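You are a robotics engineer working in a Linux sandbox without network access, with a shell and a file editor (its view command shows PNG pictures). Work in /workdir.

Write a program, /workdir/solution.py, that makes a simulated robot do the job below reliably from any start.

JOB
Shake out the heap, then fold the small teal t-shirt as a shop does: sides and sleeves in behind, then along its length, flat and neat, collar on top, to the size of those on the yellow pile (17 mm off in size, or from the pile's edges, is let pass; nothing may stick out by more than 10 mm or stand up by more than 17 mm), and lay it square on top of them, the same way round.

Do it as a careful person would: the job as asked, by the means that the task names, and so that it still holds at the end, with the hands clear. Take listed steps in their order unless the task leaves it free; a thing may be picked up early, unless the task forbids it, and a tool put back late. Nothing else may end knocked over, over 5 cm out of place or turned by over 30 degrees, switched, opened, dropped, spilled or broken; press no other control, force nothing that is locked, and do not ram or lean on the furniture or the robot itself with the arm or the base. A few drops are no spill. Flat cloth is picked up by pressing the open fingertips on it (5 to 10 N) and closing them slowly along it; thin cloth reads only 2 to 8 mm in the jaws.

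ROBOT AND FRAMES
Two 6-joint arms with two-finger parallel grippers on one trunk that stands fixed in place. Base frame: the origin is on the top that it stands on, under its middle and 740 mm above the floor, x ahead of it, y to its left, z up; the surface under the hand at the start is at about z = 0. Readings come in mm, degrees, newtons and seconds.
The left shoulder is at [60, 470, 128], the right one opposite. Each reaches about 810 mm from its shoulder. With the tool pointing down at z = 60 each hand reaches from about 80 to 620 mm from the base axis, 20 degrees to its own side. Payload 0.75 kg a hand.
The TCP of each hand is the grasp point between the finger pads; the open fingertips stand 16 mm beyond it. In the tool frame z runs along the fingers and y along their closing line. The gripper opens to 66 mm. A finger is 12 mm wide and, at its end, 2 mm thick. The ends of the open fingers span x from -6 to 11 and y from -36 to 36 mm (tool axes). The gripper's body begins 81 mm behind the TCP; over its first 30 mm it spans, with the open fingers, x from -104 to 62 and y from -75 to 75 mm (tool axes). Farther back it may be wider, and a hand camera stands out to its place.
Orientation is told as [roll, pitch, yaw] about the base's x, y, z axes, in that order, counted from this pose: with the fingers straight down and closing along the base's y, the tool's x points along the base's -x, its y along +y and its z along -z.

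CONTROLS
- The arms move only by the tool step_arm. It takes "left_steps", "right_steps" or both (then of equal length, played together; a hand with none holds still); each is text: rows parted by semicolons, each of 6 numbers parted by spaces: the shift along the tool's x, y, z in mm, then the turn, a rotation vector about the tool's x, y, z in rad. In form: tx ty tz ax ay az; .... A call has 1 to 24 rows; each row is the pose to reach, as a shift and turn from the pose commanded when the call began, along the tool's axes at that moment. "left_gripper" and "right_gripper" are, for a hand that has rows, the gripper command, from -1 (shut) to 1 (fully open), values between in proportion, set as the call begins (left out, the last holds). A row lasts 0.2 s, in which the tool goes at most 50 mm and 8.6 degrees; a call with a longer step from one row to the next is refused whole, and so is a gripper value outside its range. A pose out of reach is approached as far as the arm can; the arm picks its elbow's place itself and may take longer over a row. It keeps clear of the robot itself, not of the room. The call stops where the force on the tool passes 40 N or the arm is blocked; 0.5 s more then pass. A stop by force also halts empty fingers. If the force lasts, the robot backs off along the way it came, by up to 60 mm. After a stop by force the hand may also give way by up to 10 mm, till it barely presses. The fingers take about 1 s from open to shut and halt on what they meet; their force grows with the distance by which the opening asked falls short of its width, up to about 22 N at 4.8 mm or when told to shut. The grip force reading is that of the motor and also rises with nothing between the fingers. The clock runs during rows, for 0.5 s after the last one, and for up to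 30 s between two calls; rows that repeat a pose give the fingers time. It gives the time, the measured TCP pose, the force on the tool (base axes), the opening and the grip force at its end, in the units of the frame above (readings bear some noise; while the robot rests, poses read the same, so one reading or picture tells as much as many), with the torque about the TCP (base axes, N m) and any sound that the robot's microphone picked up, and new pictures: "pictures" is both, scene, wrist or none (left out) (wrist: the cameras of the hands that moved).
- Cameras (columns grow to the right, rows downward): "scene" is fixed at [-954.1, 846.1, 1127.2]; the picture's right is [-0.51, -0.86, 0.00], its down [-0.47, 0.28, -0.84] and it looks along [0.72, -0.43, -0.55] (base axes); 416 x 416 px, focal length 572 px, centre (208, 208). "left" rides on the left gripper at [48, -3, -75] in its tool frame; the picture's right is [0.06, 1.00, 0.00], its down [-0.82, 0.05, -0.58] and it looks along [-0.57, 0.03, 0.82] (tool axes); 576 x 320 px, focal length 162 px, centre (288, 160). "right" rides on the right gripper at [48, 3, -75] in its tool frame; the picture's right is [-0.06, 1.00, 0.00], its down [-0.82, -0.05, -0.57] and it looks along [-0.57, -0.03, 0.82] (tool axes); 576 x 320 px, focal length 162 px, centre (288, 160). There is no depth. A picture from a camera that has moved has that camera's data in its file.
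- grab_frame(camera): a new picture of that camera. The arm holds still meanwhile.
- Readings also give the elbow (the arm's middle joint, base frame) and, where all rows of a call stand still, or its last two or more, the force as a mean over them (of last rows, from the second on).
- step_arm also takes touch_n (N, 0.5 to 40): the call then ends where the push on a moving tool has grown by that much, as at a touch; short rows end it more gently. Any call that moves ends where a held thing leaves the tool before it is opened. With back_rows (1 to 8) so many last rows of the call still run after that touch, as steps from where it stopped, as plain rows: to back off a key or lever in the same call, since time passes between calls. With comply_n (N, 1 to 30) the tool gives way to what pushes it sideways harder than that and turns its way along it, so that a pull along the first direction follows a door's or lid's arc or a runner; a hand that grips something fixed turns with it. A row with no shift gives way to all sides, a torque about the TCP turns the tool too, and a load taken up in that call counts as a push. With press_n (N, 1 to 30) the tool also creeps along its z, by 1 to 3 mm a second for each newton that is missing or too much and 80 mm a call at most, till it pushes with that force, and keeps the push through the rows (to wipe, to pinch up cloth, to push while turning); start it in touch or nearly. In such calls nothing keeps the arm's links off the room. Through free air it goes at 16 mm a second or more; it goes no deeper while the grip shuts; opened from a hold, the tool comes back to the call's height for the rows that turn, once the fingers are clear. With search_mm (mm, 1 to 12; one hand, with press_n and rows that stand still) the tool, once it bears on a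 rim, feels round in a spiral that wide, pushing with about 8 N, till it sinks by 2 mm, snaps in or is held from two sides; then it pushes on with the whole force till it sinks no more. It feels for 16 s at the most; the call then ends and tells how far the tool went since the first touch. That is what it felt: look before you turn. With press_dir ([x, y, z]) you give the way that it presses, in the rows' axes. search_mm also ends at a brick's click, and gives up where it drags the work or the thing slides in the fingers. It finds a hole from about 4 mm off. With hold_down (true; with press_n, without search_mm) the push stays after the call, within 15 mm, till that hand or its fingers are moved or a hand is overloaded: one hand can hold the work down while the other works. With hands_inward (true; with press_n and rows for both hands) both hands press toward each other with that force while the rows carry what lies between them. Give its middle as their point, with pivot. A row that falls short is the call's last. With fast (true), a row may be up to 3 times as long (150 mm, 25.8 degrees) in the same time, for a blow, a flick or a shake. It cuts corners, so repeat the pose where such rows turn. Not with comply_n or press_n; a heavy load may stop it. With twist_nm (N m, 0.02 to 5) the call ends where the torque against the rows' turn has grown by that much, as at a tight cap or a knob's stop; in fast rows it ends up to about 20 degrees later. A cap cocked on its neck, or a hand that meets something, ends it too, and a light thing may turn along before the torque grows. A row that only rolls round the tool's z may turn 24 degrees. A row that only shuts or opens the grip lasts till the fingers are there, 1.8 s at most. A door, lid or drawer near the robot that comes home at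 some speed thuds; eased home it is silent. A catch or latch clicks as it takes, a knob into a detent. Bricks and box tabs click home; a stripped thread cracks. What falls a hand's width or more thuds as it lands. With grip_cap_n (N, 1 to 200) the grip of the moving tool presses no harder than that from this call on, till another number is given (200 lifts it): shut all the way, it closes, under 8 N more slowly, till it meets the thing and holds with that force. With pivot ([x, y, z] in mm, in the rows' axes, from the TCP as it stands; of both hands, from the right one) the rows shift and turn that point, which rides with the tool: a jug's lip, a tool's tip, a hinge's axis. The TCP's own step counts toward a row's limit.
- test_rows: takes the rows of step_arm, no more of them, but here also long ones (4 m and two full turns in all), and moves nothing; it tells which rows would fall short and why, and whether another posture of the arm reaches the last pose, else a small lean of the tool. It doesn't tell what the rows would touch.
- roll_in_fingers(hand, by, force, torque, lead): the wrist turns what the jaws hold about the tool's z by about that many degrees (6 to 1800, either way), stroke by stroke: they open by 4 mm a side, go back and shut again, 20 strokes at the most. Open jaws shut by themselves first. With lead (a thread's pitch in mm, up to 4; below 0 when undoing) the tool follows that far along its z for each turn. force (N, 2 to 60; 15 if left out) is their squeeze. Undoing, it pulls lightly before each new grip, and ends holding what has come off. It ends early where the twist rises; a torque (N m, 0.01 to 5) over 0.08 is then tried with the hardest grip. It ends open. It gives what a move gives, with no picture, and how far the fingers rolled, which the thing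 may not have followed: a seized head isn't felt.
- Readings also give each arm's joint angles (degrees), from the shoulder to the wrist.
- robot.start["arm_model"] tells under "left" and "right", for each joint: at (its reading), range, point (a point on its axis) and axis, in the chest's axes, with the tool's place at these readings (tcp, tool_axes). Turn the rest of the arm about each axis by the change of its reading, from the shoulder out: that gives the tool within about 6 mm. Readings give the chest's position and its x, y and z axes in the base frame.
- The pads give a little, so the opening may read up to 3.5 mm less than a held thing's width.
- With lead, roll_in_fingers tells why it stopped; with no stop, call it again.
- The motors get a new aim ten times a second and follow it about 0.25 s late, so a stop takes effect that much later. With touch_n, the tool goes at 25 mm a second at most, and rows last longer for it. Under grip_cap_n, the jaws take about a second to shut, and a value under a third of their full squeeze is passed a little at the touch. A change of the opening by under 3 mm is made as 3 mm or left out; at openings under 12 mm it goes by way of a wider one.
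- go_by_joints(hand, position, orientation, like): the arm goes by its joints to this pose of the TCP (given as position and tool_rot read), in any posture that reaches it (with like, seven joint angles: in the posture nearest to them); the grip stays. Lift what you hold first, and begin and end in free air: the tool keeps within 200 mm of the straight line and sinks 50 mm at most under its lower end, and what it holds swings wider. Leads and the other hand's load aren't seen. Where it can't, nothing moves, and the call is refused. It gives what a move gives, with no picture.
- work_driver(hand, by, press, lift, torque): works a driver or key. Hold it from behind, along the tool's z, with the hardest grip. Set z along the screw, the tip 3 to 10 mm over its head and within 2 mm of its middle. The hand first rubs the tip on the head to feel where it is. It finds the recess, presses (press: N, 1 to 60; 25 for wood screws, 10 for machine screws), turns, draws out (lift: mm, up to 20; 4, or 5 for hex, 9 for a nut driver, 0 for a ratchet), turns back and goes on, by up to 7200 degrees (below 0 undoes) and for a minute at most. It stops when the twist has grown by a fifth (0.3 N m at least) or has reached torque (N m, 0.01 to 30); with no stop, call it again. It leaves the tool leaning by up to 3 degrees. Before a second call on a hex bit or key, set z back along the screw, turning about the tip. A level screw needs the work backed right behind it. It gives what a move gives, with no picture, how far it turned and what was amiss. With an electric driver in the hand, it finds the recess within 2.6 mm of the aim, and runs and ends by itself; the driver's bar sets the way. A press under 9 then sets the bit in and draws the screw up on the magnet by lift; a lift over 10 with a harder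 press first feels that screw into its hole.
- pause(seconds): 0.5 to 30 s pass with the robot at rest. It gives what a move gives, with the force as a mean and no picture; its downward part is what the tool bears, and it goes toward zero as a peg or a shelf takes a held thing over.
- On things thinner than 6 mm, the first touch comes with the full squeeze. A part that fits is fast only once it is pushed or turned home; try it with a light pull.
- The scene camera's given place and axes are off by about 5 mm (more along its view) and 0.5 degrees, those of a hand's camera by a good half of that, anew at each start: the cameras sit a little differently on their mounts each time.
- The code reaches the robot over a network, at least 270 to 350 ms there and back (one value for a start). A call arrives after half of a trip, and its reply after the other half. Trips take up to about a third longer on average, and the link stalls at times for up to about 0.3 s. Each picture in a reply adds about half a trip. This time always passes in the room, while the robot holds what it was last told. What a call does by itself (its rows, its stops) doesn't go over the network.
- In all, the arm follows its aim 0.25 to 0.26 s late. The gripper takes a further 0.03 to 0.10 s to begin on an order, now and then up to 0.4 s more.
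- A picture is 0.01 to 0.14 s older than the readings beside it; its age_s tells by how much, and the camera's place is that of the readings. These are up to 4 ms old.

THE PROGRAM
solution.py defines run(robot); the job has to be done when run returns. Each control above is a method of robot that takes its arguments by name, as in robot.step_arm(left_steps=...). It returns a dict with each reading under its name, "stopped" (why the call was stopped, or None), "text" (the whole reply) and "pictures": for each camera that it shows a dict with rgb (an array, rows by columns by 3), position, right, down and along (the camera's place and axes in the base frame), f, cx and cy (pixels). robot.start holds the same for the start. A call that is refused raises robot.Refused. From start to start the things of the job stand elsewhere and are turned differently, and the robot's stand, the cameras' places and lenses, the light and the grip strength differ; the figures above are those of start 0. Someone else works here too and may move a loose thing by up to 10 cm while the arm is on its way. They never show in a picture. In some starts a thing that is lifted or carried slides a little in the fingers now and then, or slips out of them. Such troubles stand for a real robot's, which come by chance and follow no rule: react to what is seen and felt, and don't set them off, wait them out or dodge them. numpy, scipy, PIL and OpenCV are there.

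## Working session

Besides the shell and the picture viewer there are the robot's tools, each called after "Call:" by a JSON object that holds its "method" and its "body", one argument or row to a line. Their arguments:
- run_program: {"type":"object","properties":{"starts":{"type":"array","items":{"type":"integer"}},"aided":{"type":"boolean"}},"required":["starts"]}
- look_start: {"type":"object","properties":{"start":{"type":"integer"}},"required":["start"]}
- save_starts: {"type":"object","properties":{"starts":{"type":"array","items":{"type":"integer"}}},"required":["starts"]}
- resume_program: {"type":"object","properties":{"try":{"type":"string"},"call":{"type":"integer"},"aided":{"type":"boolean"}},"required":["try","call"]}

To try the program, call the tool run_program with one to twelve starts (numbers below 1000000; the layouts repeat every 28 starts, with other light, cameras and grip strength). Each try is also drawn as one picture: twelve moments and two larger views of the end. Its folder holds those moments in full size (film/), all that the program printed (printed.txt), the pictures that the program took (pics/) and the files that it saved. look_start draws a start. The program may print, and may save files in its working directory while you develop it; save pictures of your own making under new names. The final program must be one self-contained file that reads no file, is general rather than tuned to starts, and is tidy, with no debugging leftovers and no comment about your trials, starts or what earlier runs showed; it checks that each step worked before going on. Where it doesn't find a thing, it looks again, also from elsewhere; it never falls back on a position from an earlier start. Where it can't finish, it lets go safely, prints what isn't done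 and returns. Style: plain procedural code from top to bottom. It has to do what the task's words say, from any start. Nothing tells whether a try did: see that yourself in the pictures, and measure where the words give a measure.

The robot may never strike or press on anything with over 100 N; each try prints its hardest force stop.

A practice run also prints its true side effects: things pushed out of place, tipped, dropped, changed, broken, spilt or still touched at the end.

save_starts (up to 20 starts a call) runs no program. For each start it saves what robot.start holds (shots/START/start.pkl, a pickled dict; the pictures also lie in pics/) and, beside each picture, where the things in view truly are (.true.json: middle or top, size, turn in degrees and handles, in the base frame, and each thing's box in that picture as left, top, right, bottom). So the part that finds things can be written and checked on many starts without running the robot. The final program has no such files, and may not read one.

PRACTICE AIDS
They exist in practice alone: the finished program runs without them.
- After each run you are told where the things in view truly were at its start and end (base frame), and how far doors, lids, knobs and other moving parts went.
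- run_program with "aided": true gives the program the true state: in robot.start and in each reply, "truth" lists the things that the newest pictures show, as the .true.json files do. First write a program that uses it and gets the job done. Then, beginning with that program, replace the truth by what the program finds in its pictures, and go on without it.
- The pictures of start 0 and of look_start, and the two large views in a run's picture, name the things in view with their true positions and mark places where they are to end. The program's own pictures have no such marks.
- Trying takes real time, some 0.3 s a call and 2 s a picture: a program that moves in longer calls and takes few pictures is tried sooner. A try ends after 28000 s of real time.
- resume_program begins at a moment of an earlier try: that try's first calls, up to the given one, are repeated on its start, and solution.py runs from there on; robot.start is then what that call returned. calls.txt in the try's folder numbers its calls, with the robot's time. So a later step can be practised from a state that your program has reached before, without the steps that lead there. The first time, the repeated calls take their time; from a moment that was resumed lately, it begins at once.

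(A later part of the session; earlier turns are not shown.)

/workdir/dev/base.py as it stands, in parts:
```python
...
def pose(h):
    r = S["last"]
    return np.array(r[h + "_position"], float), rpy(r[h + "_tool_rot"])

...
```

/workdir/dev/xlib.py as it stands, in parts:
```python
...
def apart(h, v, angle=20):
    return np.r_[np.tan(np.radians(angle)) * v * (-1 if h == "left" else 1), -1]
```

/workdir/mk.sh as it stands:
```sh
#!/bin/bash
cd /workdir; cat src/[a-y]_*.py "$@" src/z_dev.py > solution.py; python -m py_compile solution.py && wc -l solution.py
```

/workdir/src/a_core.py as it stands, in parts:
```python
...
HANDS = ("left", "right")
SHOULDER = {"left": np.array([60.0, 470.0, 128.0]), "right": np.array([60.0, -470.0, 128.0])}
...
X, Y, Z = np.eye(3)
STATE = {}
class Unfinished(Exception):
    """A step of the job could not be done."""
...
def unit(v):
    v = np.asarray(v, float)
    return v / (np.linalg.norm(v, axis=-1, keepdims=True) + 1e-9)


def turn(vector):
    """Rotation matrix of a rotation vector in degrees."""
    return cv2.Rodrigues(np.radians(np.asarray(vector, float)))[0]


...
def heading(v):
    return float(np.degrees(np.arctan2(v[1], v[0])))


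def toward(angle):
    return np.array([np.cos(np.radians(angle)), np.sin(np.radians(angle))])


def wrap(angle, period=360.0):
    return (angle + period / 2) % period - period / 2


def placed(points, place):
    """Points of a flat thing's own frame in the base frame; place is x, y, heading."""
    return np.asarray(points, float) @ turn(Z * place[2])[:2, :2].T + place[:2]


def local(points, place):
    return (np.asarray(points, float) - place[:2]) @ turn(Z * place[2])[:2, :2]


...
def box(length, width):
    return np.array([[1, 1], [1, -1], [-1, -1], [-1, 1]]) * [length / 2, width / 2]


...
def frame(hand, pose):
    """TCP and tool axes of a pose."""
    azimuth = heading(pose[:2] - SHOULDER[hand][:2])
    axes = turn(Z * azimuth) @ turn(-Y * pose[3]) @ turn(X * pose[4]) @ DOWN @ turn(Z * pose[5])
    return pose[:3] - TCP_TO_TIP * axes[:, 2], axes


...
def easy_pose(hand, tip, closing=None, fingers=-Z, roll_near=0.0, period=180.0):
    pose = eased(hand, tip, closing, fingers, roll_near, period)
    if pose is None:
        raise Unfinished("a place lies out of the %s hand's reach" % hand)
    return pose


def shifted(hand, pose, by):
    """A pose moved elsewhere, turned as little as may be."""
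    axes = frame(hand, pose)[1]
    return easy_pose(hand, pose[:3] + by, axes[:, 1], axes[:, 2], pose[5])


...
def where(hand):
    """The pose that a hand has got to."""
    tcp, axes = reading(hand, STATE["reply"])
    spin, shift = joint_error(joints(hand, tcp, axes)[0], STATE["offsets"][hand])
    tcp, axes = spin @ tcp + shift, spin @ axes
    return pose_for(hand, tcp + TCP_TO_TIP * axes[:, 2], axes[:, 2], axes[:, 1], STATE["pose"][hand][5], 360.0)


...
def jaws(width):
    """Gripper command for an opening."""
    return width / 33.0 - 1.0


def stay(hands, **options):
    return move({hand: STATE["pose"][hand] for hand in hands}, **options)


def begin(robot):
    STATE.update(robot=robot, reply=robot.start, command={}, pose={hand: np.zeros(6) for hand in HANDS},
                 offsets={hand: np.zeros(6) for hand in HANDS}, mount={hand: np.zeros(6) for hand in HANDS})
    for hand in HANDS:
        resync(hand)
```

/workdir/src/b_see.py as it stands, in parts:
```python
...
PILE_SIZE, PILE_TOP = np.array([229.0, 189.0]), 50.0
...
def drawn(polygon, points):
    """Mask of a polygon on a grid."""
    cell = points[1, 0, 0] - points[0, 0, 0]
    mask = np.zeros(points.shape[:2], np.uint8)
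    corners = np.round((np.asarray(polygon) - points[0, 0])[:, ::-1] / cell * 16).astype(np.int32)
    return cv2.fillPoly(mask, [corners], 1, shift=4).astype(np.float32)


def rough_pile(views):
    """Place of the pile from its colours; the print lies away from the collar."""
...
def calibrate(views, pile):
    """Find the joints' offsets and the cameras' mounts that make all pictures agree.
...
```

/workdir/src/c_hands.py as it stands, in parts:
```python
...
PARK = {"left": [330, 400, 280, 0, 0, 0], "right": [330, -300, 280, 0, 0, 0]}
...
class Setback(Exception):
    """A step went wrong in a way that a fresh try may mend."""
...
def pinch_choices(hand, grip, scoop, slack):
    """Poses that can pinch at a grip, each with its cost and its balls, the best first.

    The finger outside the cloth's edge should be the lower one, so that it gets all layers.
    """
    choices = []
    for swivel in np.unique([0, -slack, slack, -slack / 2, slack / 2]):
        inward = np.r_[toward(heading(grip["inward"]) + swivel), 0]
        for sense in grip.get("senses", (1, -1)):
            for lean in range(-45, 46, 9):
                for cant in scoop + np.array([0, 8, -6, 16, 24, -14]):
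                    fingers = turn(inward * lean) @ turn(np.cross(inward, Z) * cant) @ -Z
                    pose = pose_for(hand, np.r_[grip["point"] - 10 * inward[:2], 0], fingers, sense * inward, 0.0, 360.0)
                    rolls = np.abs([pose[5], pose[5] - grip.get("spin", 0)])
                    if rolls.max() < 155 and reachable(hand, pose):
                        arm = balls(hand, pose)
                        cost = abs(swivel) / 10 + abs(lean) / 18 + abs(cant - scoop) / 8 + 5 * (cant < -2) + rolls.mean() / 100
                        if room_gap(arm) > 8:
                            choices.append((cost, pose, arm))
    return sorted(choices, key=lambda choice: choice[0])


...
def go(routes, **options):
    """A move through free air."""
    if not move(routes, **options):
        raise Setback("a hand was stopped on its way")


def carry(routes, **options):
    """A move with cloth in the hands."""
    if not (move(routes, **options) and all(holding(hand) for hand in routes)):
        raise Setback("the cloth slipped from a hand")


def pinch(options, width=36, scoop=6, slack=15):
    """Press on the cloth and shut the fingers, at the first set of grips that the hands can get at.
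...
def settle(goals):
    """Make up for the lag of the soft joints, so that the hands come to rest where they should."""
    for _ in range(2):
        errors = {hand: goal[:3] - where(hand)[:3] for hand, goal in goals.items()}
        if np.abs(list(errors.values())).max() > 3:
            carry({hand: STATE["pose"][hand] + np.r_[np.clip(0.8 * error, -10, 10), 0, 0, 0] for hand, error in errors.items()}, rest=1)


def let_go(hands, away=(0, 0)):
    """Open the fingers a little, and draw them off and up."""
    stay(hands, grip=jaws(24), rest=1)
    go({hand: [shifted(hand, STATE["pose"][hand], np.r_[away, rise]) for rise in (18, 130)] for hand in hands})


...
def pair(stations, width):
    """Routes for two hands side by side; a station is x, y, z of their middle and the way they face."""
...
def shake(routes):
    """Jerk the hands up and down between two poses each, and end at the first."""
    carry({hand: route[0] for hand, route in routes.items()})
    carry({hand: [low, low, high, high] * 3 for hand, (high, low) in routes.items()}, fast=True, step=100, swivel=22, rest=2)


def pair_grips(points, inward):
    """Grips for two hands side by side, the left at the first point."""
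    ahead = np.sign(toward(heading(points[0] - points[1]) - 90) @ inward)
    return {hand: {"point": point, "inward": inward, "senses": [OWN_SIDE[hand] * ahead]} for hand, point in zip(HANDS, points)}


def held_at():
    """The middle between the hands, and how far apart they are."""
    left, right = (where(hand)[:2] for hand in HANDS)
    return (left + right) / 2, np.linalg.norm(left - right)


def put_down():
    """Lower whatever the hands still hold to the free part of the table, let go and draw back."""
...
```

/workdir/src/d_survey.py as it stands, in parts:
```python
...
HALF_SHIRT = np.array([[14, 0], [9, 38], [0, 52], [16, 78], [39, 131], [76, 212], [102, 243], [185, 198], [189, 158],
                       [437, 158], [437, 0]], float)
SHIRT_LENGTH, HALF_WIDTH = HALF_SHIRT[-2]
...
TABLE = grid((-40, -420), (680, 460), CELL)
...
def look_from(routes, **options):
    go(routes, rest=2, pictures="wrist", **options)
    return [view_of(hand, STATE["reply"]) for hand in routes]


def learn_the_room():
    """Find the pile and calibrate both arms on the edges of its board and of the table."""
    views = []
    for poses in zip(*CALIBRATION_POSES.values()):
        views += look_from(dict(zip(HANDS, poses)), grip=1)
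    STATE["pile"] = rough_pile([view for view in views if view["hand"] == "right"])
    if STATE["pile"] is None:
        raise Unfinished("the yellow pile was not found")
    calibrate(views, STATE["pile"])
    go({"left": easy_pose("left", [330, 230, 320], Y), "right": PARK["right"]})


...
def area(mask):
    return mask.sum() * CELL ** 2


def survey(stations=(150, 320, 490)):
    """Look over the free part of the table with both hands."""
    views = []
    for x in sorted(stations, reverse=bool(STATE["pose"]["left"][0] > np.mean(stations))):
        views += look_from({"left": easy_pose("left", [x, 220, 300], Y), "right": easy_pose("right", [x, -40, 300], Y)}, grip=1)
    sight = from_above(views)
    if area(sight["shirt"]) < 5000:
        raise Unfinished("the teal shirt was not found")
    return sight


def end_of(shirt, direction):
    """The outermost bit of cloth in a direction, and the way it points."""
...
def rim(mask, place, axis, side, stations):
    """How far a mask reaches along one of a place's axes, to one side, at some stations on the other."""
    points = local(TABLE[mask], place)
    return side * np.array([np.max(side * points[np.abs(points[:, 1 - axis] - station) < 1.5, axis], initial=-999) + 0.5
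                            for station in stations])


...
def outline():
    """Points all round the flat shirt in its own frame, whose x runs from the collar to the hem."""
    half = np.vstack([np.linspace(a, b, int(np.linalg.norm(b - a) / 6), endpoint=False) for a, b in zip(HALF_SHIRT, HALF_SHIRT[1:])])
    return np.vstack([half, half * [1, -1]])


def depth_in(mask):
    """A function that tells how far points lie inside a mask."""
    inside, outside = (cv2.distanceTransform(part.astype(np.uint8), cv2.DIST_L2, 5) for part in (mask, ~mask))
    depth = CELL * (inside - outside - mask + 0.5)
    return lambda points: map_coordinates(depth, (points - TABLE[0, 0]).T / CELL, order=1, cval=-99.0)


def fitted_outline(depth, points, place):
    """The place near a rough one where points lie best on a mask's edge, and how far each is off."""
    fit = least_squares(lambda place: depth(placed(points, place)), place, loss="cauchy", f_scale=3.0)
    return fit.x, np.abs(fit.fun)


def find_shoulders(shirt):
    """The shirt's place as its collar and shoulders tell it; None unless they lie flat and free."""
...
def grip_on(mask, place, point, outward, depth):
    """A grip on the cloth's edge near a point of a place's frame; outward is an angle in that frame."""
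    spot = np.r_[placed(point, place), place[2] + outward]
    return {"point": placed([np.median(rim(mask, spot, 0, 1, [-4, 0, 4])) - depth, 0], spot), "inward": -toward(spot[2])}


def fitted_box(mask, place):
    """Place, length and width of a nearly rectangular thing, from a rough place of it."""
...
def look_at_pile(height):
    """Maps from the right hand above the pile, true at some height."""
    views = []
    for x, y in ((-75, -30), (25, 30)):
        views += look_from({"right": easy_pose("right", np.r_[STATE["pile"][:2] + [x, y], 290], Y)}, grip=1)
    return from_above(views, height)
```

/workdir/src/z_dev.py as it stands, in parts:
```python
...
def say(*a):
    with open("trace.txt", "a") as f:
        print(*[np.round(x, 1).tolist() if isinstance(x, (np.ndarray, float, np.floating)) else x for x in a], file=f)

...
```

```bash
cd /workdir && cat > src/e_spread.py <<'E'

# ---------------------------------------------------------------- shaking out

TRAIL_FROM, TRAIL_TO = np.array([425.0, -10.0, 500.0]), np.array([170.0, 260.0, 170.0])
TRAIL_WAY = unit((TRAIL_FROM - TRAIL_TO)[:2])


def pinch_end(hand, shirt, directions):
    """Pinch the first of the cloth's ends that the hand can get at."""
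    ends = (end_of(shirt, direction) for direction in directions)
    pinch(({hand: {"point": tip - 28 * outward, "inward": -outward}} for tip, outward in ends), width=48, slack=40)


def hang_and_trail():
    """Shake the shirt from the left hand and trail it on the table, so that its lowest end lies apart.

    Returns the cloth's footprint and how far that end is from the hand along the cloth.
    """
    carry({"left": shifted("left", STATE["pose"]["left"], Z * 150)})
    shake({"left": [easy_pose("left", [380, 80, z], period=360.0) for z in (550, 470)]})
    carry({"left": easy_pose("left", TRAIL_FROM, period=360.0)}, rest=2)
    carry({"left": [easy_pose("left", point, period=360.0) for point in np.linspace(TRAIL_FROM, TRAIL_TO, 4)[1:]]}, step=35)
    views = look_from({"right": easy_pose("right", [260, -40, 260], Y)}, grip=1)
    views += look_from({"right": easy_pose("right", [420, -10, 260], Y)})
    shirt = from_above(views)["footprint"]
    if area(shirt) < 3000:
        raise Setback("the trailing shirt was not seen")
    held = where("left")
    return shirt, np.linalg.norm(end_of(shirt, TRAIL_WAY)[0] - held[:2]) + 0.55 * held[2]


def open_out(shirt):
    """Find two far ends of the crumpled shirt, shake it between them and lay it down."""
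    points = TABLE[shirt]
    directions = sorted((toward(angle) for angle in range(0, 360, 20)),
                        key=lambda d: points.mean(0) @ d - (points @ d).max() - 25 * d[0])
    pinch_end("left", shirt, directions)
    lengths = [0.0]
    while True:
        shirt, length = hang_and_trail()
        say("length", length)
        lengths.append(length)
        if min(lengths[-2:]) > 435 or len(lengths) > 5:
            break
        carry({"left": shifted("left", STATE["pose"]["left"], [-20, 20, -125])})
        let_go({"left": np.zeros(2)})
        pinch_end("left", shirt, [TRAIL_WAY])
    pinch_end("right", shirt, [TRAIL_WAY])
    width = min(length - 65, 400)
    shake(pair([(300, 80, 470, 0), (300, 80, 390, 0)], width))
    carry(pair([(210, 80, 370, 0)], width), rest=2)
    carry(pair([(330, 80, 260, 0), (450, 80, 140, 0), (560, 80, 30, 0)], width), step=35)
    let_go(dict.fromkeys(HANDS, np.zeros(2)))


def folding_place():
    """Where the shirt is to lie: within reach of both hands and just clear of the pile."""
    place = np.array([145.0, 140.0, -20.0])
    while (np.abs(local(placed(outline(), place), STATE["pile"])) < PILE_SIZE / 2 + 12).all(1).any():
        place[1] += 3
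    return place


def shows_print(sight, place, length):
    """Whether the print is seen on the shirt, within some length from its collar."""
    return area(sight["print"] & (drawn(placed(box(length, 200) + [length / 2, 0], place), TABLE) > 0)) > 600


def top_edge(y):
    return np.array([np.interp(abs(y), HALF_SHIRT[:7, 1], HALF_SHIRT[:7, 0]), y])


def shoulder_grips(shirt, place, facing):
    """Pairs of grips on the sleeves' top edges for hands that face some way, the widest first."""
    left, options = np.sign(toward(facing) @ toward(place[2])), []
    for half in (175, 160, 145, 130):
        points = [grip_on(shirt, place, top_edge(side * half), 180, 18)["point"] for side in (left, -left)]
        if np.abs(local(points, place)[:, 0] - 18 - top_edge(half)[0]).max() < 14:
            options.append(pair_grips(points, toward(place[2])))
    return options


def lay_out(sight, place):
    """Shake the shirt by its shoulders and lay it face down, the collar toward the robot.

    If the hands would have to cross for that, they lay it sideways instead, to take it the other way round next.
    """
    facing = wrap(place[2] + 180 * shows_print(sight, place, 150))
    crossed = abs(facing) > 110 or not any(map(pinch_poses, shoulder_grips(sight["shirt"], place, facing)))
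    facing = wrap(facing + 180 * crossed)
    say("LAY facing", facing, "crossed", crossed)
    pinch(shoulder_grips(sight["shirt"], place, facing))
    middle, width = held_at()
    lift = (*(middle + 0.3 * ([330, 80] - middle)), 130, facing)
    if crossed:
        way = [lift, (310, 110, 330, (facing - 90) / 2), (310, 220, 350, -90), (310, 220, 230, -90), (310, 120, 115, -90),
               (310, 55, 38, -90), (310, 30, 14, -90)]
        carry(pair(way, width), step=35)
        return let_go(dict.fromkeys(HANDS, -10 * Y[:2]))
    goal, held = folding_place(), local(middle, place)[0]
    hang = SHIRT_LENGTH - held + 18
    carry(pair([lift, (330, 90, 330, (facing + goal[2]) / 2), (350, 90, hang + 110, goal[2])], width))
    shake(pair([(350, 90, hang + 110, goal[2]), (350, 90, hang + 50, goal[2])], width))
    way = [(*placed([held - 7 + x, 0], goal), z, goal[2]) for x, z in
           ((hang + 15, hang + 40), (hang + 15, hang + 5), (0.6 * hang, 0.62 * hang), (0.25 * hang, 0.3 * hang), (25, 35), (0, 14))]
    carry(pair(way[:1], width), rest=4)
    carry(pair(way[1:], width), step=35)
    let_go(dict.fromkeys(HANDS, -10 * toward(goal[2])))


def lies_ready(sight, place):
    """The shirt's exact place if it lies flat and face down where it can be folded, else None."""
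    points = outline()
    place, errors = fitted_outline(depth_in(sight["shirt"]), points, place)
    body = np.abs(points[:, 1]) < HALF_WIDTH - 15
    astray = place - folding_place()
    say("ready?", place, "astray", astray, "err", errors[body].max(), errors.max(), "print", area(sight["print"]))
    if errors[body].max() > 14 or errors.max() > 26 or shows_print(sight, place, SHIRT_LENGTH):
        return None
    return place if np.linalg.norm(astray[:2]) < 40 and abs(wrap(astray[2])) < 8 else None


def spread():
    """Work on the shirt until it lies ready to be folded. Returns its mask and its place."""
    lays = 0
    for _ in range(9):
        sight = survey()
        place = find_shoulders(sight["shirt"])
        exact = None if place is None else lies_ready(sight, place)
        if exact is not None:
            return sight["shirt"], exact
        lays = 0 if place is None else (lays + 1) % 5
        try:
            if lays:
                lay_out(sight, place)
            else:
                open_out(sight["footprint"])
        except Setback as setback:
            say("SETBACK", setback)
            put_down()
    raise Unfinished("the shirt would not lie flat")
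E
cat > src/f_fold.py <<'E'

# ---------------------------------------------------------------- folding

FOLDED_SIZE = np.array([222.0, 184.0])


def arc(start, end, height):
    """Points of the flattened half circle on which an edge of the cloth is turned over."""
    angles = np.linspace(0, np.pi, 7)[1:, None]
    flat = start + (end - start) * (1 - np.cos(angles)) / 2
    return np.c_[flat, 14 + (height - 14) * angles / np.pi + 0.38 * np.linalg.norm(end - start) * np.sin(angles)]


def flap_grip(shirt, place, point, outward, depth, crease, height):
    """A grip on the shirt's side, with the end and the spin that mirror it at a crease along the shirt."""
    grip, side = grip_on(shirt, place, point, outward, depth), np.sign(crease)
    x, y = local(grip["point"], place)
    return grip | {"end": placed([x, 2 * crease - 12 * side - y], place), "spin": 2 * (90 * side - outward), "height": height}


def sleeve_grips(shirt, place, crease):
    side = np.sign(crease)
    return [flap_grip(shirt, place, top_edge(side * y), side * 155, 22, crease, 18) for y in (215, 200, 185)]


def hem_grips(shirt, place, crease):
    side = np.sign(crease)
    end = rim(shirt, place, 0, 1, side * np.arange(95, 125, 5)).mean()
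    return [flap_grip(shirt, place, [end - inset, crease], side * 90, 18, crease, 14) for inset in (20, 35)]


def turn_in(options):
    """Pinch the shirt's side and turn it over onto the back."""
    grips = pinch(options, width=36, slack=10)
    routes = {}
    for hand, grip in grips.items():
        start = STATE["pose"][hand]
        axes, route = frame(hand, start)[1], [start]
        for k, tip in enumerate(arc(start[:2], grip["end"], grip["height"]), 1):
            spun = turn(Z * grip["spin"] * k / 6) @ axes
            route.append(easy_pose(hand, tip, spun[:, 1], unit(axes[:, 2] * (6 - k) - Z * k), route[-1][5], 360.0))
        routes[hand] = route[1:]
    carry(routes, step=25, rest=1)
    settle({hand: route[-1] for hand, route in routes.items()})
    let_go({hand: 8 * toward(heading(grip["inward"]) + grip["spin"]) for hand, grip in grips.items()})


def crease_of(shirt, place, side):
    stations = np.arange(50, 420, 10.0)
    values = rim(shirt, place, 1, side, stations)
    say("crease", values[::4].astype(int))
    return np.median(values)


def fold_sides(shirt, place):
    """Fold both sides with their sleeves in behind. Returns the strip's mask."""
    crease = -FOLDED_SIZE[1] / 2
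    turn_in({"left": sleeve, "right": hem} for sleeve in sleeve_grips(shirt, place, crease) for hem in hem_grips(shirt, place, crease))
    shirt = survey((190, 450))["shirt"]
    crease = crease_of(shirt, place, -1) + FOLDED_SIZE[1]
    for grips in (sleeve_grips, hem_grips)[::ORDER]:
        turn_in({"left": grip} for grip in grips(shirt, place, crease))
        shirt = survey((190, 450))["shirt"]
        crease_of(shirt, place, 1)
    return shirt


def end_grips(mask, place, width, outward, depth):
    """Grips for both hands near the corners of one end of a strip."""
    points = [grip_on(mask, place, [0, side * (width / 2 - 18)], outward, depth)["point"] for side in (1, -1)]
    return pair_grips(points, -toward(place[2] + outward))


def fold_length(strip, place):
    """Bring the hem to the shoulders. Returns the packet's mask."""
    place, size = fitted_box(strip, place)
    say("strip", place, size)
    end = np.mean([grip["point"] for grip in end_grips(strip, place, size[1], 180, 20).values()], axis=0)
    pinch([end_grips(strip, place, size[1], 0, 18)])
    middle, width = held_at()
    routes = pair([(*point, place[2]) for point in arc(middle, end, 24)], width)
    carry(routes, step=30, rest=1)
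    settle({hand: route[-1] for hand, route in routes.items()})
    let_go(dict.fromkeys(HANDS, -8 * toward(place[2])))
    return survey((140, 290), 14)["shirt"]


def stack(packet, place):
    """Lift the packet by its collar end and lay it on the pile, which turns its front up."""
    go({"left": PARK["left"]})
    pile, pile_size = fitted_box(look_at_pile(PILE_TOP - 8)["pile"], STATE["pile"])
    STATE["pile"] = pile
    place, size = fitted_box(packet, place)
    say("pile", pile, pile_size, "packet", place, size)
    pinch([end_grips(packet, place, size[1], 180, 30)], width=46, scoop=20)
    stay(HANDS, pictures="wrist")
    middle, width = held_at()
    held = local(middle, place)
    hang = size[0] / 2 - held[0]
    lift = [(*placed(held + [hang * x, 0], place), z, place[2]) for x, z in ((0.1, 70), (0.5, 190), (0.9, 300))]
    carry(pair(lift, width), step=30, pictures="both")
    start = -size[0] / 2 - 5
    way = [(*placed([x, held[1]], pile), PILE_TOP + z, pile[2]) for x, z in
           ((start, hang + 40), (start, hang + 20), (start + 0.55 * hang, 0.55 * hang + 20), (-held[0] - 25, 55), (-held[0] + 10, 22))]
    routes = pair([(260, -40, 310, pile[2] / 2), (*placed([0, 50], pile), 305, pile[2])] + way, width)
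    carry({hand: route[:3] for hand, route in routes.items()}, step=30, rest=4, pictures="scene")
    carry({hand: route[3:] for hand, route in routes.items()}, step=20, rest=1)
    settle({hand: route[-1] for hand, route in routes.items()})
    stay(HANDS, pictures="both")
    let_go(dict.fromkeys(HANDS, 10 * toward(pile[2])))
    go({"left": PARK["left"]})
    say("laid", *fitted_box(look_at_pile(PILE_TOP + 18)["shirt"], pile))
E
python - <<'E'
import re
p='/workdir/src/c_hands.py'; s=open(p).read()
s=s.replace('''def let_go(hands, away=(0, 0)):
    """Open the fingers a little, and draw them off and up."""
    stay(hands, grip=jaws(24), rest=1)
    go({hand: [shifted(hand, STATE["pose"][hand], np.r_[away, rise]) for rise in (18, 130)] for hand in hands})''','''def let_go(ways):
    """Open the fingers a little, and draw each hand off its way and up."""
    stay(ways, grip=jaws(24), rest=1)
    go({hand: [shifted(hand, STATE["pose"][hand], np.r_[way, rise]) for rise in (18, 130)] for hand, way in ways.items()})''')
s=s.replace('''                    rolls = np.abs([pose[5], pose[5] - grip.get("spin", 0)])
''','''                    rolls = np.abs([pose[5], pose[5] - spin])
''').replace('''    choices = []
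    for swivel in''','''    swing = [heading(grip.get(key, grip["point"]) - SHOULDER[hand][:2]) for key in ("point", "end")]
    choices, spin = [], grip.get("spin", 0) + swing[0] - swing[1]
    for swivel in''')
open(p,'w').write(s)
p='/workdir/src/d_survey.py'; s=open(p).read()
s=s.replace("def survey(stations=(150, 320, 490)):","def survey(stations=(150, 320, 490), height=4.0):").replace("    sight = from_above(views)\n    if area","    sight = from_above(views, height)\n    if area")
s=s.replace('''    calibrate(views, STATE["pile"])
''','''    calibrate(views, STATE["pile"])
    STATE["pile"] = rough_pile([view for view in views if view["hand"] == "right"])
''')
open(p,'w').write(s)
E
cat > dev/x8.py <<'E'
def run(robot):
    global ORDER
    ORDER = 1 if int(os.getcwd().split("start")[-1] if "start" in os.getcwd() else 0) % 2 else -1
    begin(robot)
    learn_the_room()
    say("pile", STATE["pile"], "room", STATE["room"])
    shirt, place = spread()
    say("READY", place, "order", ORDER)
    stack(fold_length(fold_sides(shirt, place), place), place)
E
cat > /tmp/dryA.py <<'E'
import os
PILE=np.array(eval(os.environ.get("PILE","[185,-220,0]")),float)
def learn_the_room():
    STATE["pile"] = PILE.copy(); STATE["room"]=0
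    go({"left": easy_pose("left", [330, 230, 320], Y), "right": PARK["right"]})
    AX=folding_place(); SH=np.vstack([HALF_SHIRT,HALF_SHIRT[::-1]*[1,-1]])
    SEQ[:]=[box(190,130)+[125,140], placed(box(300,80),np.array([320,100,-46])), placed(box(300,80),np.array([320,100,-46])),
     placed(np.minimum(SH,[320,999]),np.array(eval(os.environ.get("P1","[450,70,160]")))), placed(np.minimum(SH,[250,999]),np.array([310,-40,90])), placed(SH,AX),
     placed(np.clip(SH,[0,-94],[999,999]),AX),placed(np.clip(SH,[0,-94],[999,999]),AX),
     placed(np.clip(SH,[0,-94],[999,94]),AX), placed(np.clip(SH,[0,-94],[222,94]),AX), placed(box(229,189),PILE), placed(box(229,189),PILE)]
SEQ=[]
def from_above(views,height=0):
    m=drawn(SEQ.pop(0), TABLE)>0
    return {"shirt":m,"footprint":m,"pile":m,"print":m&False}
E
./mk.sh dev/x8.py /tmp/dryA.py && time python dev/fake.py 015_start1 0 | cut -c1-175 | grep -v survey
```

```text
1161 solution.py
[1] dry>learn_the_room t=1.8 real=0 l:[330, 230, 320, 0, 0, -42] F[-1, 0, 0] o66.0 g0 r:[330, -300, 280, 0, 0, 0] F[0, 0, 0] o66.0 g0 
pile [185.0, -220.0, 0.0] room 0
shoulders [124.2, 195.1, 89.6] 22.200000762939453
[5] spread>open_out>pinch_end>pinch t=10.8 real=1 l:[216, 202, 132, 2, -6, -17] F[-1, 0, 0] o48.0 g0 r:[330, -300, 280, 0, 0, 0] F[0, 0, 0] o48.0 g0 
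[6] spread>open_out>pinch_end>pinch t=12.6 real=1 l:[216, 202, 32, 2, -6, -17] F[-1, 0, 0] o48.0 g0 
[7] spread>open_out>pinch_end>pinch t=14.0 real=1 l:[216, 202, 10, 2, -6, -17] F[-1, 0, 0] o48.0 g0 
[8] spread>open_out>pinch_end>pinch t=15.4 real=1 l:[216, 202, 10, 2, -6, -17] F[-1, 0, 0] o48.0 g0 
[9] spread>open_out>pinch_end>pinch t=17.6 real=1 l:[199, 185, 8, 2, -6, -17] F[-1, 0, 0] o3.0 g0 
[10] spread>open_out>hang_and_trail t=19.2 real=1 l:[199, 185, 158, 2, -6, -17] F[-1, 0, 0] o3.0 g0 
[11] spread>open_out>hang_and_trail>shake t=22.0 real=1 l:[380, 80, 553, 72, 0, 0] F[-1, 0, 0] o3.0 g0 
[12] spread>open_out>hang_and_trail>shake t=25.6 real=1 l:[380, 80, 553, 72, 0, 0] F[-1, 0, 0] o3.0 g0 
[13] spread>open_out>hang_and_trail t=27.4 real=1 l:[425, -10, 503, 78, 0, 0] F[-1, 0, 0] o3.0 g0 
[14] spread>open_out>hang_and_trail t=31.6 real=1 l:[170, 260, 173, 0, 0, 0] F[-1, 0, 0] o3.0 g0 
[15] spread>open_out>hang_and_trail t=34.0 real=1 r:[260, -40, 260, 3, 0, 65] F[0, 0, 0] o66 g0 
[16] spread>open_out>hang_and_trail t=36.0 real=1 r:[420, -10, 260, 30, 0, 48] F[0, 0, 0] o66 g0 
length 464.9
[17] dry>spread>open_out t=37.4 real=1 l:[150, 280, 48, 0, 0, -2] F[-1, 0, 0] o3.0 g0 
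[18] spread>open_out>let_go t=38.6 real=1 l:[150, 280, 48, 0, 0, -2] F[-1, 0, 0] o24.0 g0 
[19] spread>open_out>let_go t=40.2 real=1 l:[150, 280, 178, 0, 0, -2] F[-1, 0, 0] o24.0 g0 
[20] spread>open_out>pinch_end>pinch t=43.4 real=2 l:[423, -4, 133, 20, -27, 73] F[-1, 0, 0] o48.0 g0 r:[330, -300, 280, 0, 0, 0] F[0, 0, 0] o48.0 g0 
[21] spread>open_out>pinch_end>pinch t=45.2 real=2 l:[423, -4, 33, 11, -27, 77] F[-1, 0, 0] o48.0 g0 
[22] spread>open_out>pinch_end>pinch t=46.6 real=2 l:[423, -4, 8, 5, -27, 80] F[-1, 0, 0] o48.0 g0 
[23] spread>open_out>pinch_end>pinch t=48.0 real=2 l:[423, -4, 8, 5, -27, 80] F[-1, 0, 0] o48.0 g0 
[24] spread>open_out>pinch_end>pinch t=50.2 real=2 l:[406, 12, 8, 5, -27, 80] F[-1, 0, 0] o3.0 g0 
[25] spread>open_out>hang_and_trail t=51.8 real=2 l:[406, 12, 158, 14, -27, 76] F[-1, 0, 0] o3.0 g0 
[26] spread>open_out>hang_and_trail>shake t=55.4 real=2 l:[380, 80, 553, 72, 0, 0] F[-1, 0, 0] o3.0 g0 
[27] spread>open_out>hang_and_trail>shake t=59.0 real=2 l:[380, 80, 553, 72, 0, 0] F[-1, 0, 0] o3.0 g0 
[28] spread>open_out>hang_and_trail t=60.8 real=2 l:[425, -10, 503, 78, 0, 0] F[-1, 0, 0] o3.0 g0 
[29] spread>open_out>hang_and_trail t=65.0 real=2 l:[170, 260, 173, 0, 0, 0] F[-1, 0, 0] o3.0 g0 
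[30] spread>open_out>hang_and_trail t=67.4 real=2 r:[260, -40, 260, 3, 0, 65] F[0, 0, 0] o66 g0 
[31] spread>open_out>hang_and_trail t=69.4 real=2 r:[420, -10, 260, 30, 0, 48] F[0, 0, 0] o66 g0 
length 465.1
[32] spread>open_out>pinch_end>pinch t=71.4 real=3 r:[423, -4, 133, 16, 5, 8] F[0, 0, 0] o48.0 g0 
[33] spread>open_out>pinch_end>pinch t=73.2 real=3 r:[423, -4, 33, 10, 5, 7] F[0, 0, 0] o48.0 g0 
[34] spread>open_out>pinch_end>pinch t=74.6 real=3 r:[423, -4, 10, 10, 5, 7] F[0, 0, 0] o48.0 g0 
[35] spread>open_out>pinch_end>pinch t=76.0 real=3 r:[423, -4, 10, 10, 5, 7] F[0, 0, 0] o48.0 g0 
[36] spread>open_out>pinch_end>pinch t=78.2 real=3 r:[406, 12, 8, 10, 5, 7] F[0, 0, 0] o3.0 g0 
[37] spread>open_out>shake t=81.4 real=3 l:[300, 280, 473, 27, 0, 48] F[-1, 0, 0] o3.0 g0 r:[300, -121, 473, 42, 0, -27] F[0, 0, 0] o3.0 g0 
[38] spread>open_out>shake t=85.0 real=3 l:[300, 280, 473, 27, 0, 48] F[-1, 0, 0] o3.0 g0 r:[300, -121, 473, 42, 0, -27] F[0, 0, 0] o3.0 g0 
[39] dry>spread>open_out t=87.2 real=3 l:[210, 280, 373, 0, 0, 38] F[-1, 0, 0] o3.0 g0 r:[210, -121, 373, 9, 0, -23] F[0, 0, 0] o3.0 g0 
[40] dry>spread>open_out t=91.0 real=3 l:[560, 280, 33, 0, 0, 69] F[-1, 0, 0] o3.0 g0 r:[560, -121, 33, 12, 0, -54] F[0, 0, 0] o3.0 g0 
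[41] spread>open_out>let_go t=92.2 real=3 l:[560, 280, 33, 0, 0, 69] F[-1, 0, 0] o24.0 g0 r:[560, -121, 33, 12, 0, -54] F[0, 0, 0] o24.0 g0 
[42] spread>open_out>let_go t=93.8 real=3 l:[560, 280, 163, 3, 0, 69] F[-1, 0, 0] o24.0 g0 r:[560, -121, 163, 24, 0, -54] F[0, 0, 0] o24.0 g0 
shoulders [450.8, 69.9, -200.1] 0.5
ready? [451.0, 70.5, -199.9] astray [306.0, -81.5, -179.9] err 114.80000305175781 115.9000015258789 print 0.0
LAY facing -20.1 crossed True
[46] spread>lay_out>pinch t=106.0 real=4 l:[455, 255, 135, -6, -1, 81] F[-1, 0, 0] o36.0 g0 r:[336, -75, 135, -1, 6, -14] F[0, 0, 0] o36.0 g0 
[47] dry>spread>lay_out>pinch t=107.8 real=4 l:[455, 255, 35, -6, -1, 81] F[-1, 0, 0] o36.0 g0 r:[336, -75, 35, -1, 6, -14] F[0, 0, 0] o36.0 g0 
[48] dry>spread>lay_out>pinch t=109.2 real=4 l:[455, 255, 10, -6, -1, 81] F[-1, 0, 0] o36.0 g0 r:[336, -75, 10, -1, 6, -14] F[0, 0, 0] o36.0 g0 
[49] spread>lay_out>pinch t=110.6 real=4 l:[455, 255, 10, -6, -1, 81] F[-1, 0, 0] o36.0 g0 r:[336, -75, 10, -1, 6, -14] F[0, 0, 0] o36.0 g0 
[50] dry>spread>lay_out>pinch t=112.6 real=4 l:[438, 261, 8, -6, -1, 81] F[-1, 0, 0] o3.0 g0 r:[319, -68, 8, -1, 6, -14] F[0, 0, 0] o3.0 g0 
[51] dry>spread>lay_out t=118.2 real=5 l:[485, 220, 233, 3, 0, 150] F[-1, 0, 0] o3.0 g0 r:[135, 219, 233, 51, 0, 80] F[0, 0, 0] o3.0 g0 
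[52] dry>spread>lay_out t=120.8 real=5 l:[485, 30, 17, 12, 0, 135] F[-1, 0, 0] o3.0 g0 r:[135, 29, 17, 0, 0, 81] F[0, 0, 0] o3.0 g0 
[53] spread>lay_out>let_go t=122.0 real=5 l:[485, 30, 17, 12, 0, 135] F[-1, 0, 0] o24.0 g0 r:[135, 29, 17, 0, 0, 81] F[0, 0, 0] o24.0 g0 
[54] spread>lay_out>let_go t=123.6 real=5 l:[485, 20, 147, 24, 0, 135] F[-1, 0, 0] o24.0 g0 r:[135, 19, 147, 0, 0, 81] F[0, 0, 0] o24.0 g0 
shoulders [310.1, -40.6, 89.9] 0.5
ready? [310.2, -40.4, 90.0] astray [165.2, -192.4, 110.0] err 185.60000610351562 185.6999969482422 print 0.0
LAY facing 89.9 crossed False
[59] spread>lay_out>pinch t=140.2 real=6 l:[137, 42, 154, -5, 1, -79] F[-1, 0, 0] o36.0 g0 r:[449, 10, 153, 29, -14, 246] F[0, 0, 0] o36.0 g0 
[60] spread>lay_out>pinch t=141.6 real=6 l:[136, 20, 135, -6, 1, -80] F[-1, 0, 0] o36.0 g0 r:[486, 17, 135, 32, -16, -138] F[0, 0, 0] o36.0 g0 
[61] dry>spread>lay_out>pinch t=143.4 real=6 l:[136, 20, 35, -6, 1, -80] F[-1, 0, 0] o36.0 g0 r:[486, 17, 35, 23, -16, -135] F[0, 0, 0] o36.0 g0 
[62] dry>spread>lay_out>pinch t=144.8 real=6 l:[135, 20, 10, -6, 1, -80] F[-1, 0, 0] o36.0 g0 r:[486, 18, 10, 23, -16, -135] F[0, 0, 0] o36.0 g0 
[63] spread>lay_out>pinch t=146.2 real=6 l:[135, 20, 10, -6, 1, -80] F[-1, 0, 0] o36.0 g0 r:[486, 18, 10, 23, -16, -135] F[0, 0, 0] o36.0 g0 
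[64] dry>spread>lay_out>pinch t=148.2 real=6 l:[135, 37, 8, -6, 1, -80] F[-1, 0, 0] o3.0 g0 r:[485, 36, 8, 23, -16, -135] F[0, 0, 0] o3.0 g0 
[65] dry>spread>lay_out t=153.6 real=7 l:[410, 255, 491, 45, 0, 74] F[-1, 0, 0] o3.0 g0 r:[290, -75, 491, 51, 0, -6] F[0, 0, 0] o3.0 g0 
[66] spread>lay_out>shake t=154.6 real=7 l:[410, 255, 491, 45, 0, 74] F[-1, 0, 0] o3.0 g0 r:[290, -75, 491, 51, 0, -6] F[0, 0, 0] o3.0 g0 
[67] spread>lay_out>shake t=158.2 real=7 l:[410, 255, 491, 45, 0, 74] F[-1, 0, 0] o3.0 g0 r:[290, -75, 491, 51, 0, -6] F[0, 0, 0] o3.0 g0 
[68] dry>spread>lay_out t=161.0 real=7 l:[640, 159, 421, 72, 0, 65] F[-1, 0, 0] o3.0 g0 r:[520, -172, 421, 51, 0, -25] F[0, 0, 0] o3.0 g0 
[69] dry>spread>lay_out t=166.0 real=7 l:[271, 293, 17, 0, 0, 70] F[-1, 0, 0] o3.0 g0 r:[151, -37, 17, 0, 0, 8] F[0, 0, 0] o3.0 g0 
[70] spread>lay_out>let_go t=167.2 real=7 l:[271, 293, 17, 0, 0, 70] F[-1, 0, 0] o24.0 g0 r:[151, -37, 17, 0, 0, 8] F[0, 0, 0] o24.0 g0 
[71] spread>lay_out>let_go t=168.8 real=7 l:[261, 296, 147, 0, 0, 69] F[-1, 0, 0] o24.0 g0 r:[141, -34, 147, 0, 0, 9] F[0, 0, 0] o24.0 g0 
shoulders [144.0, 152.8, -20.1] 0.5
ready? [144.7, 151.5, -19.9] astray [-0.3, -0.5, 0.1] err 2.299999952316284 2.299999952316284 print 0.0
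READY [144.7, 151.5, -19.9] order -1
[75] fold_sides>turn_in>pinch t=180.2 real=9 l:[150, -77, 135, 7, 6, 6] F[-1, 0, 0] o36.0 g0 r:[483, -141, 135, 5, 3, 58] F[0, 0, 0] o36.0 g0 
[76] dry>fold_sides>turn_in>pinch t=182.0 real=9 l:[150, -77, 35, 1, 6, 5] F[-1, 0, 0] o36.0 g0 r:[483, -141, 35, 5, 3, 58] F[0, 0, 0] o36.0 g0 
[77] dry>fold_sides>turn_in>pinch t=183.4 real=9 l:[149, -77, 10, 1, 6, 5] F[-1, 0, 0] o36.0 g0 r:[484, -140, 10, 5, 3, 58] F[0, 0, 0] o36.0 g0 
[78] fold_sides>turn_in>pinch t=184.8 real=9 l:[149, -77, 10, 1, 6, 5] F[-1, 0, 0] o36.0 g0 r:[484, -140, 10, 5, 3, 58] F[0, 0, 0] o36.0 g0 
[79] dry>fold_sides>turn_in>pinch t=186.8 real=9 l:[167, -75, 8, 1, 6, 5] F[-1, 0, 0] o3.0 g0 r:[490, -123, 8, 5, 3, 58] F[0, 0, 0] o3.0 g0 
[80] dry>fold_sides>turn_in t=191.4 real=9 l:[249, 150, 21, 0, 0, -106] F[-1, 0, 0] o3.0 g0 r:[527, -21, 17, 21, 0, 63] F[0, 0, 0] o3.0 g0 
[81] fold_sides>turn_in>settle t=192.6 real=9 l:[249, 150, 19, 0, 0, -106] F[-1, 0, 0] o3.0 g0 r:[527, -20, 15, 21, 0, 63] F[0, 0, 0] o3.0 g0 
[82] fold_sides>turn_in>let_go t=193.8 real=9 l:[249, 150, 19, 0, 0, -106] F[-1, 0, 0] o24.0 g0 r:[527, -20, 15, 21, 0, 63] F[0, 0, 0] o24.0 g0 
[83] fold_sides>turn_in>let_go t=195.4 real=9 l:[243, 156, 149, 0, 0, -106] F[-1, 0, 0] o24.0 g0 r:[530, -13, 145, 33, 0, 62] F[0, 0, 0] o24.0 g0 
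crease [-94, -95, -95, -93, -94, -94, -94, -94, -93, -94]
[86] fold_sides>turn_in>pinch t=203.0 real=9 l:[593, 159, 135, 22, -2, -11] F[-1, 0, 0] o36.0 g0 r:[330, -301, 283, 0, 0, 0] F[0, 0, 0] o36.0 g0 
[87] dry>fold_sides>turn_in>pinch t=204.8 real=9 l:[593, 159, 35, 19, -2, -11] F[-1, 0, 0] o36.0 g0 
[88] dry>fold_sides>turn_in>pinch t=206.2 real=9 l:[593, 159, 10, 19, -2, -11] F[-1, 0, 0] o36.0 g0 
[89] fold_sides>turn_in>pinch t=207.6 real=10 l:[593, 159, 10, 19, -2, -11] F[-1, 0, 0] o36.0 g0 
[90] dry>fold_sides>turn_in>pinch t=209.6 real=10 l:[586, 142, 8, 19, -2, -11] F[-1, 0, 0] o3.0 g0 
[91] dry>fold_sides>turn_in t=212.8 real=10 l:[547, 34, 17, 24, 0, -20] F[-1, 0, 0] o3.0 g0 
[92] fold_sides>turn_in>settle t=214.0 real=10 l:[547, 34, 15, 24, 0, -20] F[-1, 0, 0] o3.0 g0 
[93] fold_sides>turn_in>let_go t=215.2 real=10 l:[547, 34, 15, 24, 0, -20] F[-1, 0, 0] o24.0 g0 
[94] fold_sides>turn_in>let_go t=216.8 real=10 l:[544, 26, 145, 33, 0, -20] F[-1, 0, 0] o24.0 g0 
crease [157, 231, 228, 206, 157, 159, 159, 159, 158, 159]
[97] fold_sides>turn_in>pinch t=224.2 real=10 l:[294, 327, 135, 13, 25, -73] F[-1, 0, 0] o36.0 g0 r:[330, -301, 283, 0, 0, 0] F[0, 0, 0] o36.0 g0 
[98] dry>fold_sides>turn_in>pinch t=226.0 real=10 l:[294, 327, 35, 13, 25, -73] F[-1, 0, 0] o36.0 g0 
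[99] dry>fold_sides>turn_in>pinch t=227.4 real=10 l:[293, 326, 10, 13, 25, -73] F[-1, 0, 0] o36.0 g0 
[100] fold_sides>turn_in>pinch t=228.8 real=10 l:[293, 326, 10, 13, 25, -73] F[-1, 0, 0] o36.0 g0 
[101] dry>fold_sides>turn_in>pinch t=230.8 real=10 l:[306, 313, 8, 13, 25, -73] F[-1, 0, 0] o3.0 g0 
[102] dry>fold_sides>turn_in t=236.2 real=10 l:[222, 82, 22, 0, 0, 21] F[-1, 0, 0] o3.0 g0 
[103] fold_sides>turn_in>settle t=237.4 real=10 l:[222, 82, 19, 0, 0, 21] F[-1, 0, 0] o3.0 g0 
[104] fold_sides>turn_in>let_go t=238.6 real=10 l:[222, 82, 19, 0, 0, 21] F[-1, 0, 0] o24.0 g0 
[105] fold_sides>turn_in>let_go t=240.2 real=11 l:[214, 81, 149, 0, 0, 20] F[-1, 0, 0] o24.0 g0 
crease [95, 95, 95, 96, 94, 93, 93, 94, 94, 94]
strip [353.9, 76.0, -20.0] [432.6, 190.4]
[108] dry>fold_length>pinch t=250.0 real=11 l:[584, 79, 136, 37, -28, 50] F[-1, 0, 0] o36.0 g0 r:[530, -71, 135, 22, 14, -26] F[0, 0, 0] o36.0 g0 
[109] dry>fold_length>pinch t=251.8 real=11 l:[584, 79, 36, 28, -28, 55] F[-1, 0, 0] o36.0 g0 r:[530, -71, 35, 16, 14, -28] F[0, 0, 0] o36.0 g0 
[110] dry>fold_length>pinch t=253.2 real=11 l:[584, 78, 10, 25, -28, 56] F[-1, 0, 0] o36.0 g0 r:[530, -70, 10, 13, 14, -28] F[0, 0, 0] o36.0 g0 
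[111] dry>fold_length>pinch t=254.6 real=11 l:[584, 78, 10, 25, -28, 56] F[-1, 0, 0] o36.0 g0 r:[530, -70, 10, 13, 14, -28] F[0, 0, 0] o36.0 g0 
[112] dry>fold_length>pinch t=256.6 real=11 l:[566, 81, 8, 25, -28, 56] F[-1, 0, 0] o3.0 g0 r:[513, -64, 8, 13, 14, -28] F[0, 0, 0] o3.0 g0 
[113] dry>fold_length t=261.8 real=12 l:[205, 213, 27, 11, -12, 48] F[-1, 0, 0] o3.0 g0 r:[151, 67, 27, 24, -4, 9] F[0, 0, 0] o3.0 g0 
[114] dry>fold_length>settle t=263.0 real=12 l:[205, 213, 25, 11, -12, 48] F[-1, 0, 0] o3.0 g0 r:[152, 67, 25, 24, -4, 9] F[0, 0, 0] o3.0 g0 
[115] dry>fold_length>let_go t=264.2 real=12 l:[205, 213, 25, 11, -12, 48] F[-1, 0, 0] o24.0 g0 r:[152, 67, 25, 24, -4, 9] F[0, 0, 0] o24.0 g0 
[116] dry>fold_length>let_go t=265.8 real=12 l:[197, 215, 155, 11, -12, 47] F[-1, 0, 0] o24.0 g0 r:[144, 70, 155, 24, -5, 10] F[0, 0, 0] o24.0 g0 
[119] dry>stack t=274.0 real=12 l:[330, 400, 283, 0, 0, 0] F[-1, 0, 0] o66 g0 
[120] stack>look_at_pile t=276.6 real=12 r:[110, -251, 293, -3, 0, 77] F[0, 0, 0] o66 g0 
[121] stack>look_at_pile t=278.4 real=12 r:[210, -191, 293, 0, 0, 62] F[0, 0, 0] o66 g0 
pile [185.0, -220.0, 0.0] [231.0, 189.0] packet [252.8, 112.8, -19.9] [217.6, 191.7]
[122] dry>stack>pinch t=282.0 real=13 l:[192, 214, 140, 33, -6, 43] F[-1, 0, 0] o46.0 g0 r:[142, 72, 140, 14, -23, 11] F[0, 0, 0] o46.0 g0 
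   !! {'left reach': (array([190., 222.,  54.]), 197, 17, np.float64(0.17))}
[123] dry>stack>pinch t=283.8 real=13 l:[192, 214, 40, 33, -6, 43] F[-1, 0, 0] o46.0 g0 r:[142, 72, 40, 14, -23, 11] F[0, 0, 0] o46.0 g0 
   !! {'left reach': (array([190., 222.,  28.]), 186, 11, np.float64(0.17))}
[124] dry>stack>pinch t=285.2 real=13 l:[192, 214, 15, 33, -6, 43] F[-1, 0, 0] o46.0 g0 r:[142, 73, 16, 14, -23, 11] F[0, 0, 0] o46.0 g0 
   !! {'left reach': (array([190., 222.,  28.]), 186, 11, np.float64(0.17))}
[125] dry>stack>pinch t=286.6 real=13 l:[192, 214, 15, 33, -6, 43] F[-1, 0, 0] o46.0 g0 r:[142, 73, 16, 14, -23, 11] F[0, 0, 0] o46.0 g0 
   !! {'left reach': (array([211., 218.,  21.]), 197, 10, np.float64(0.16))}
[126] dry>stack>pinch t=288.8 real=13 l:[214, 210, 8, 33, -6, 43] F[-1, 0, 0] o3.0 g0 r:[161, 63, 8, 14, -23, 11] F[0, 0, 0] o3.0 g0 
   !! {'left reach': (array([211., 218.,  21.]), 197, 10, np.float64(0.16))}
[127] dry>stack t=289.8 real=13 l:[214, 210, 8, 33, -6, 43] F[-1, 0, 0] o3.0 g0 r:[161, 63, 8, 14, -23, 11] F[0, 0, 0] o3.0 g0 
[128] dry>stack t=293.4 real=13 l:[365, 156, 303, 7, -14, 63] F[-1, 0, 0] o3.0 g0 r:[311, 8, 303, 27, 3, -7] F[0, 0, 0] o3.0 g0 
[129] dry>stack t=298.4 real=15 l:[72, -142, 272, 40, -1, 1] F[-1, 0, 0] o3.0 g0 r:[71, -299, 271, -18, 0, -3] F[0, 0, 0] o3.0 g0 
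   !! {'right wall': (array([ 142., -296.,  210.]), -573)}
[130] dry>stack t=302.6 real=15 l:[265, -142, 75, 39, -12, 14] F[-1, 0, 0] o3.0 g0 r:[264, -299, 75, 0, 0, -50] F[0, 0, 0] o3.0 g0 
[131] dry>stack>settle t=303.8 real=15 l:[264, -142, 73, 39, -12, 14] F[-1, 0, 0] o3.0 g0 r:[264, -298, 73, 0, 0, -50] F[0, 0, 0] o3.0 g0 
[132] dry>stack t=304.8 real=15 l:[264, -142, 73, 39, -12, 14] F[-1, 0, 0] o3.0 g0 r:[264, -298, 73, 0, 0, -50] F[0, 0, 0] o3.0 g0 
[133] dry>stack>let_go t=306.0 real=15 l:[264, -142, 73, 39, -12, 14] F[-1, 0, 0] o24.0 g0 r:[264, -298, 73, 0, 0, -50] F[0, 0, 0] o24.0 g0 
[134] dry>stack>let_go t=307.6 real=15 l:[274, -142, 203, 38, -12, 15] F[-1, 0, 0] o24.0 g0 r:[274, -298, 203, 0, 0, -51] F[0, 0, 0] o24.0 g0 
[135] dry>stack t=312.0 real=15 l:[330, 400, 283, 0, 0, 0] F[-1, 0, 0] o24.0 g0 
[136] stack>look_at_pile t=316.0 real=15 r:[110, -251, 293, -3, 0, 77] F[0, 0, 0] o66 g0 
[137] stack>look_at_pile t=317.8 real=15 r:[209, -191, 293, 0, 0, 62] F[0, 0, 0] o66 g0 
laid [185.0, -220.0, 0.0] [231.0, 189.0]

real	0m16.082s
user	0m15.945s
sys	0m0.183s
```

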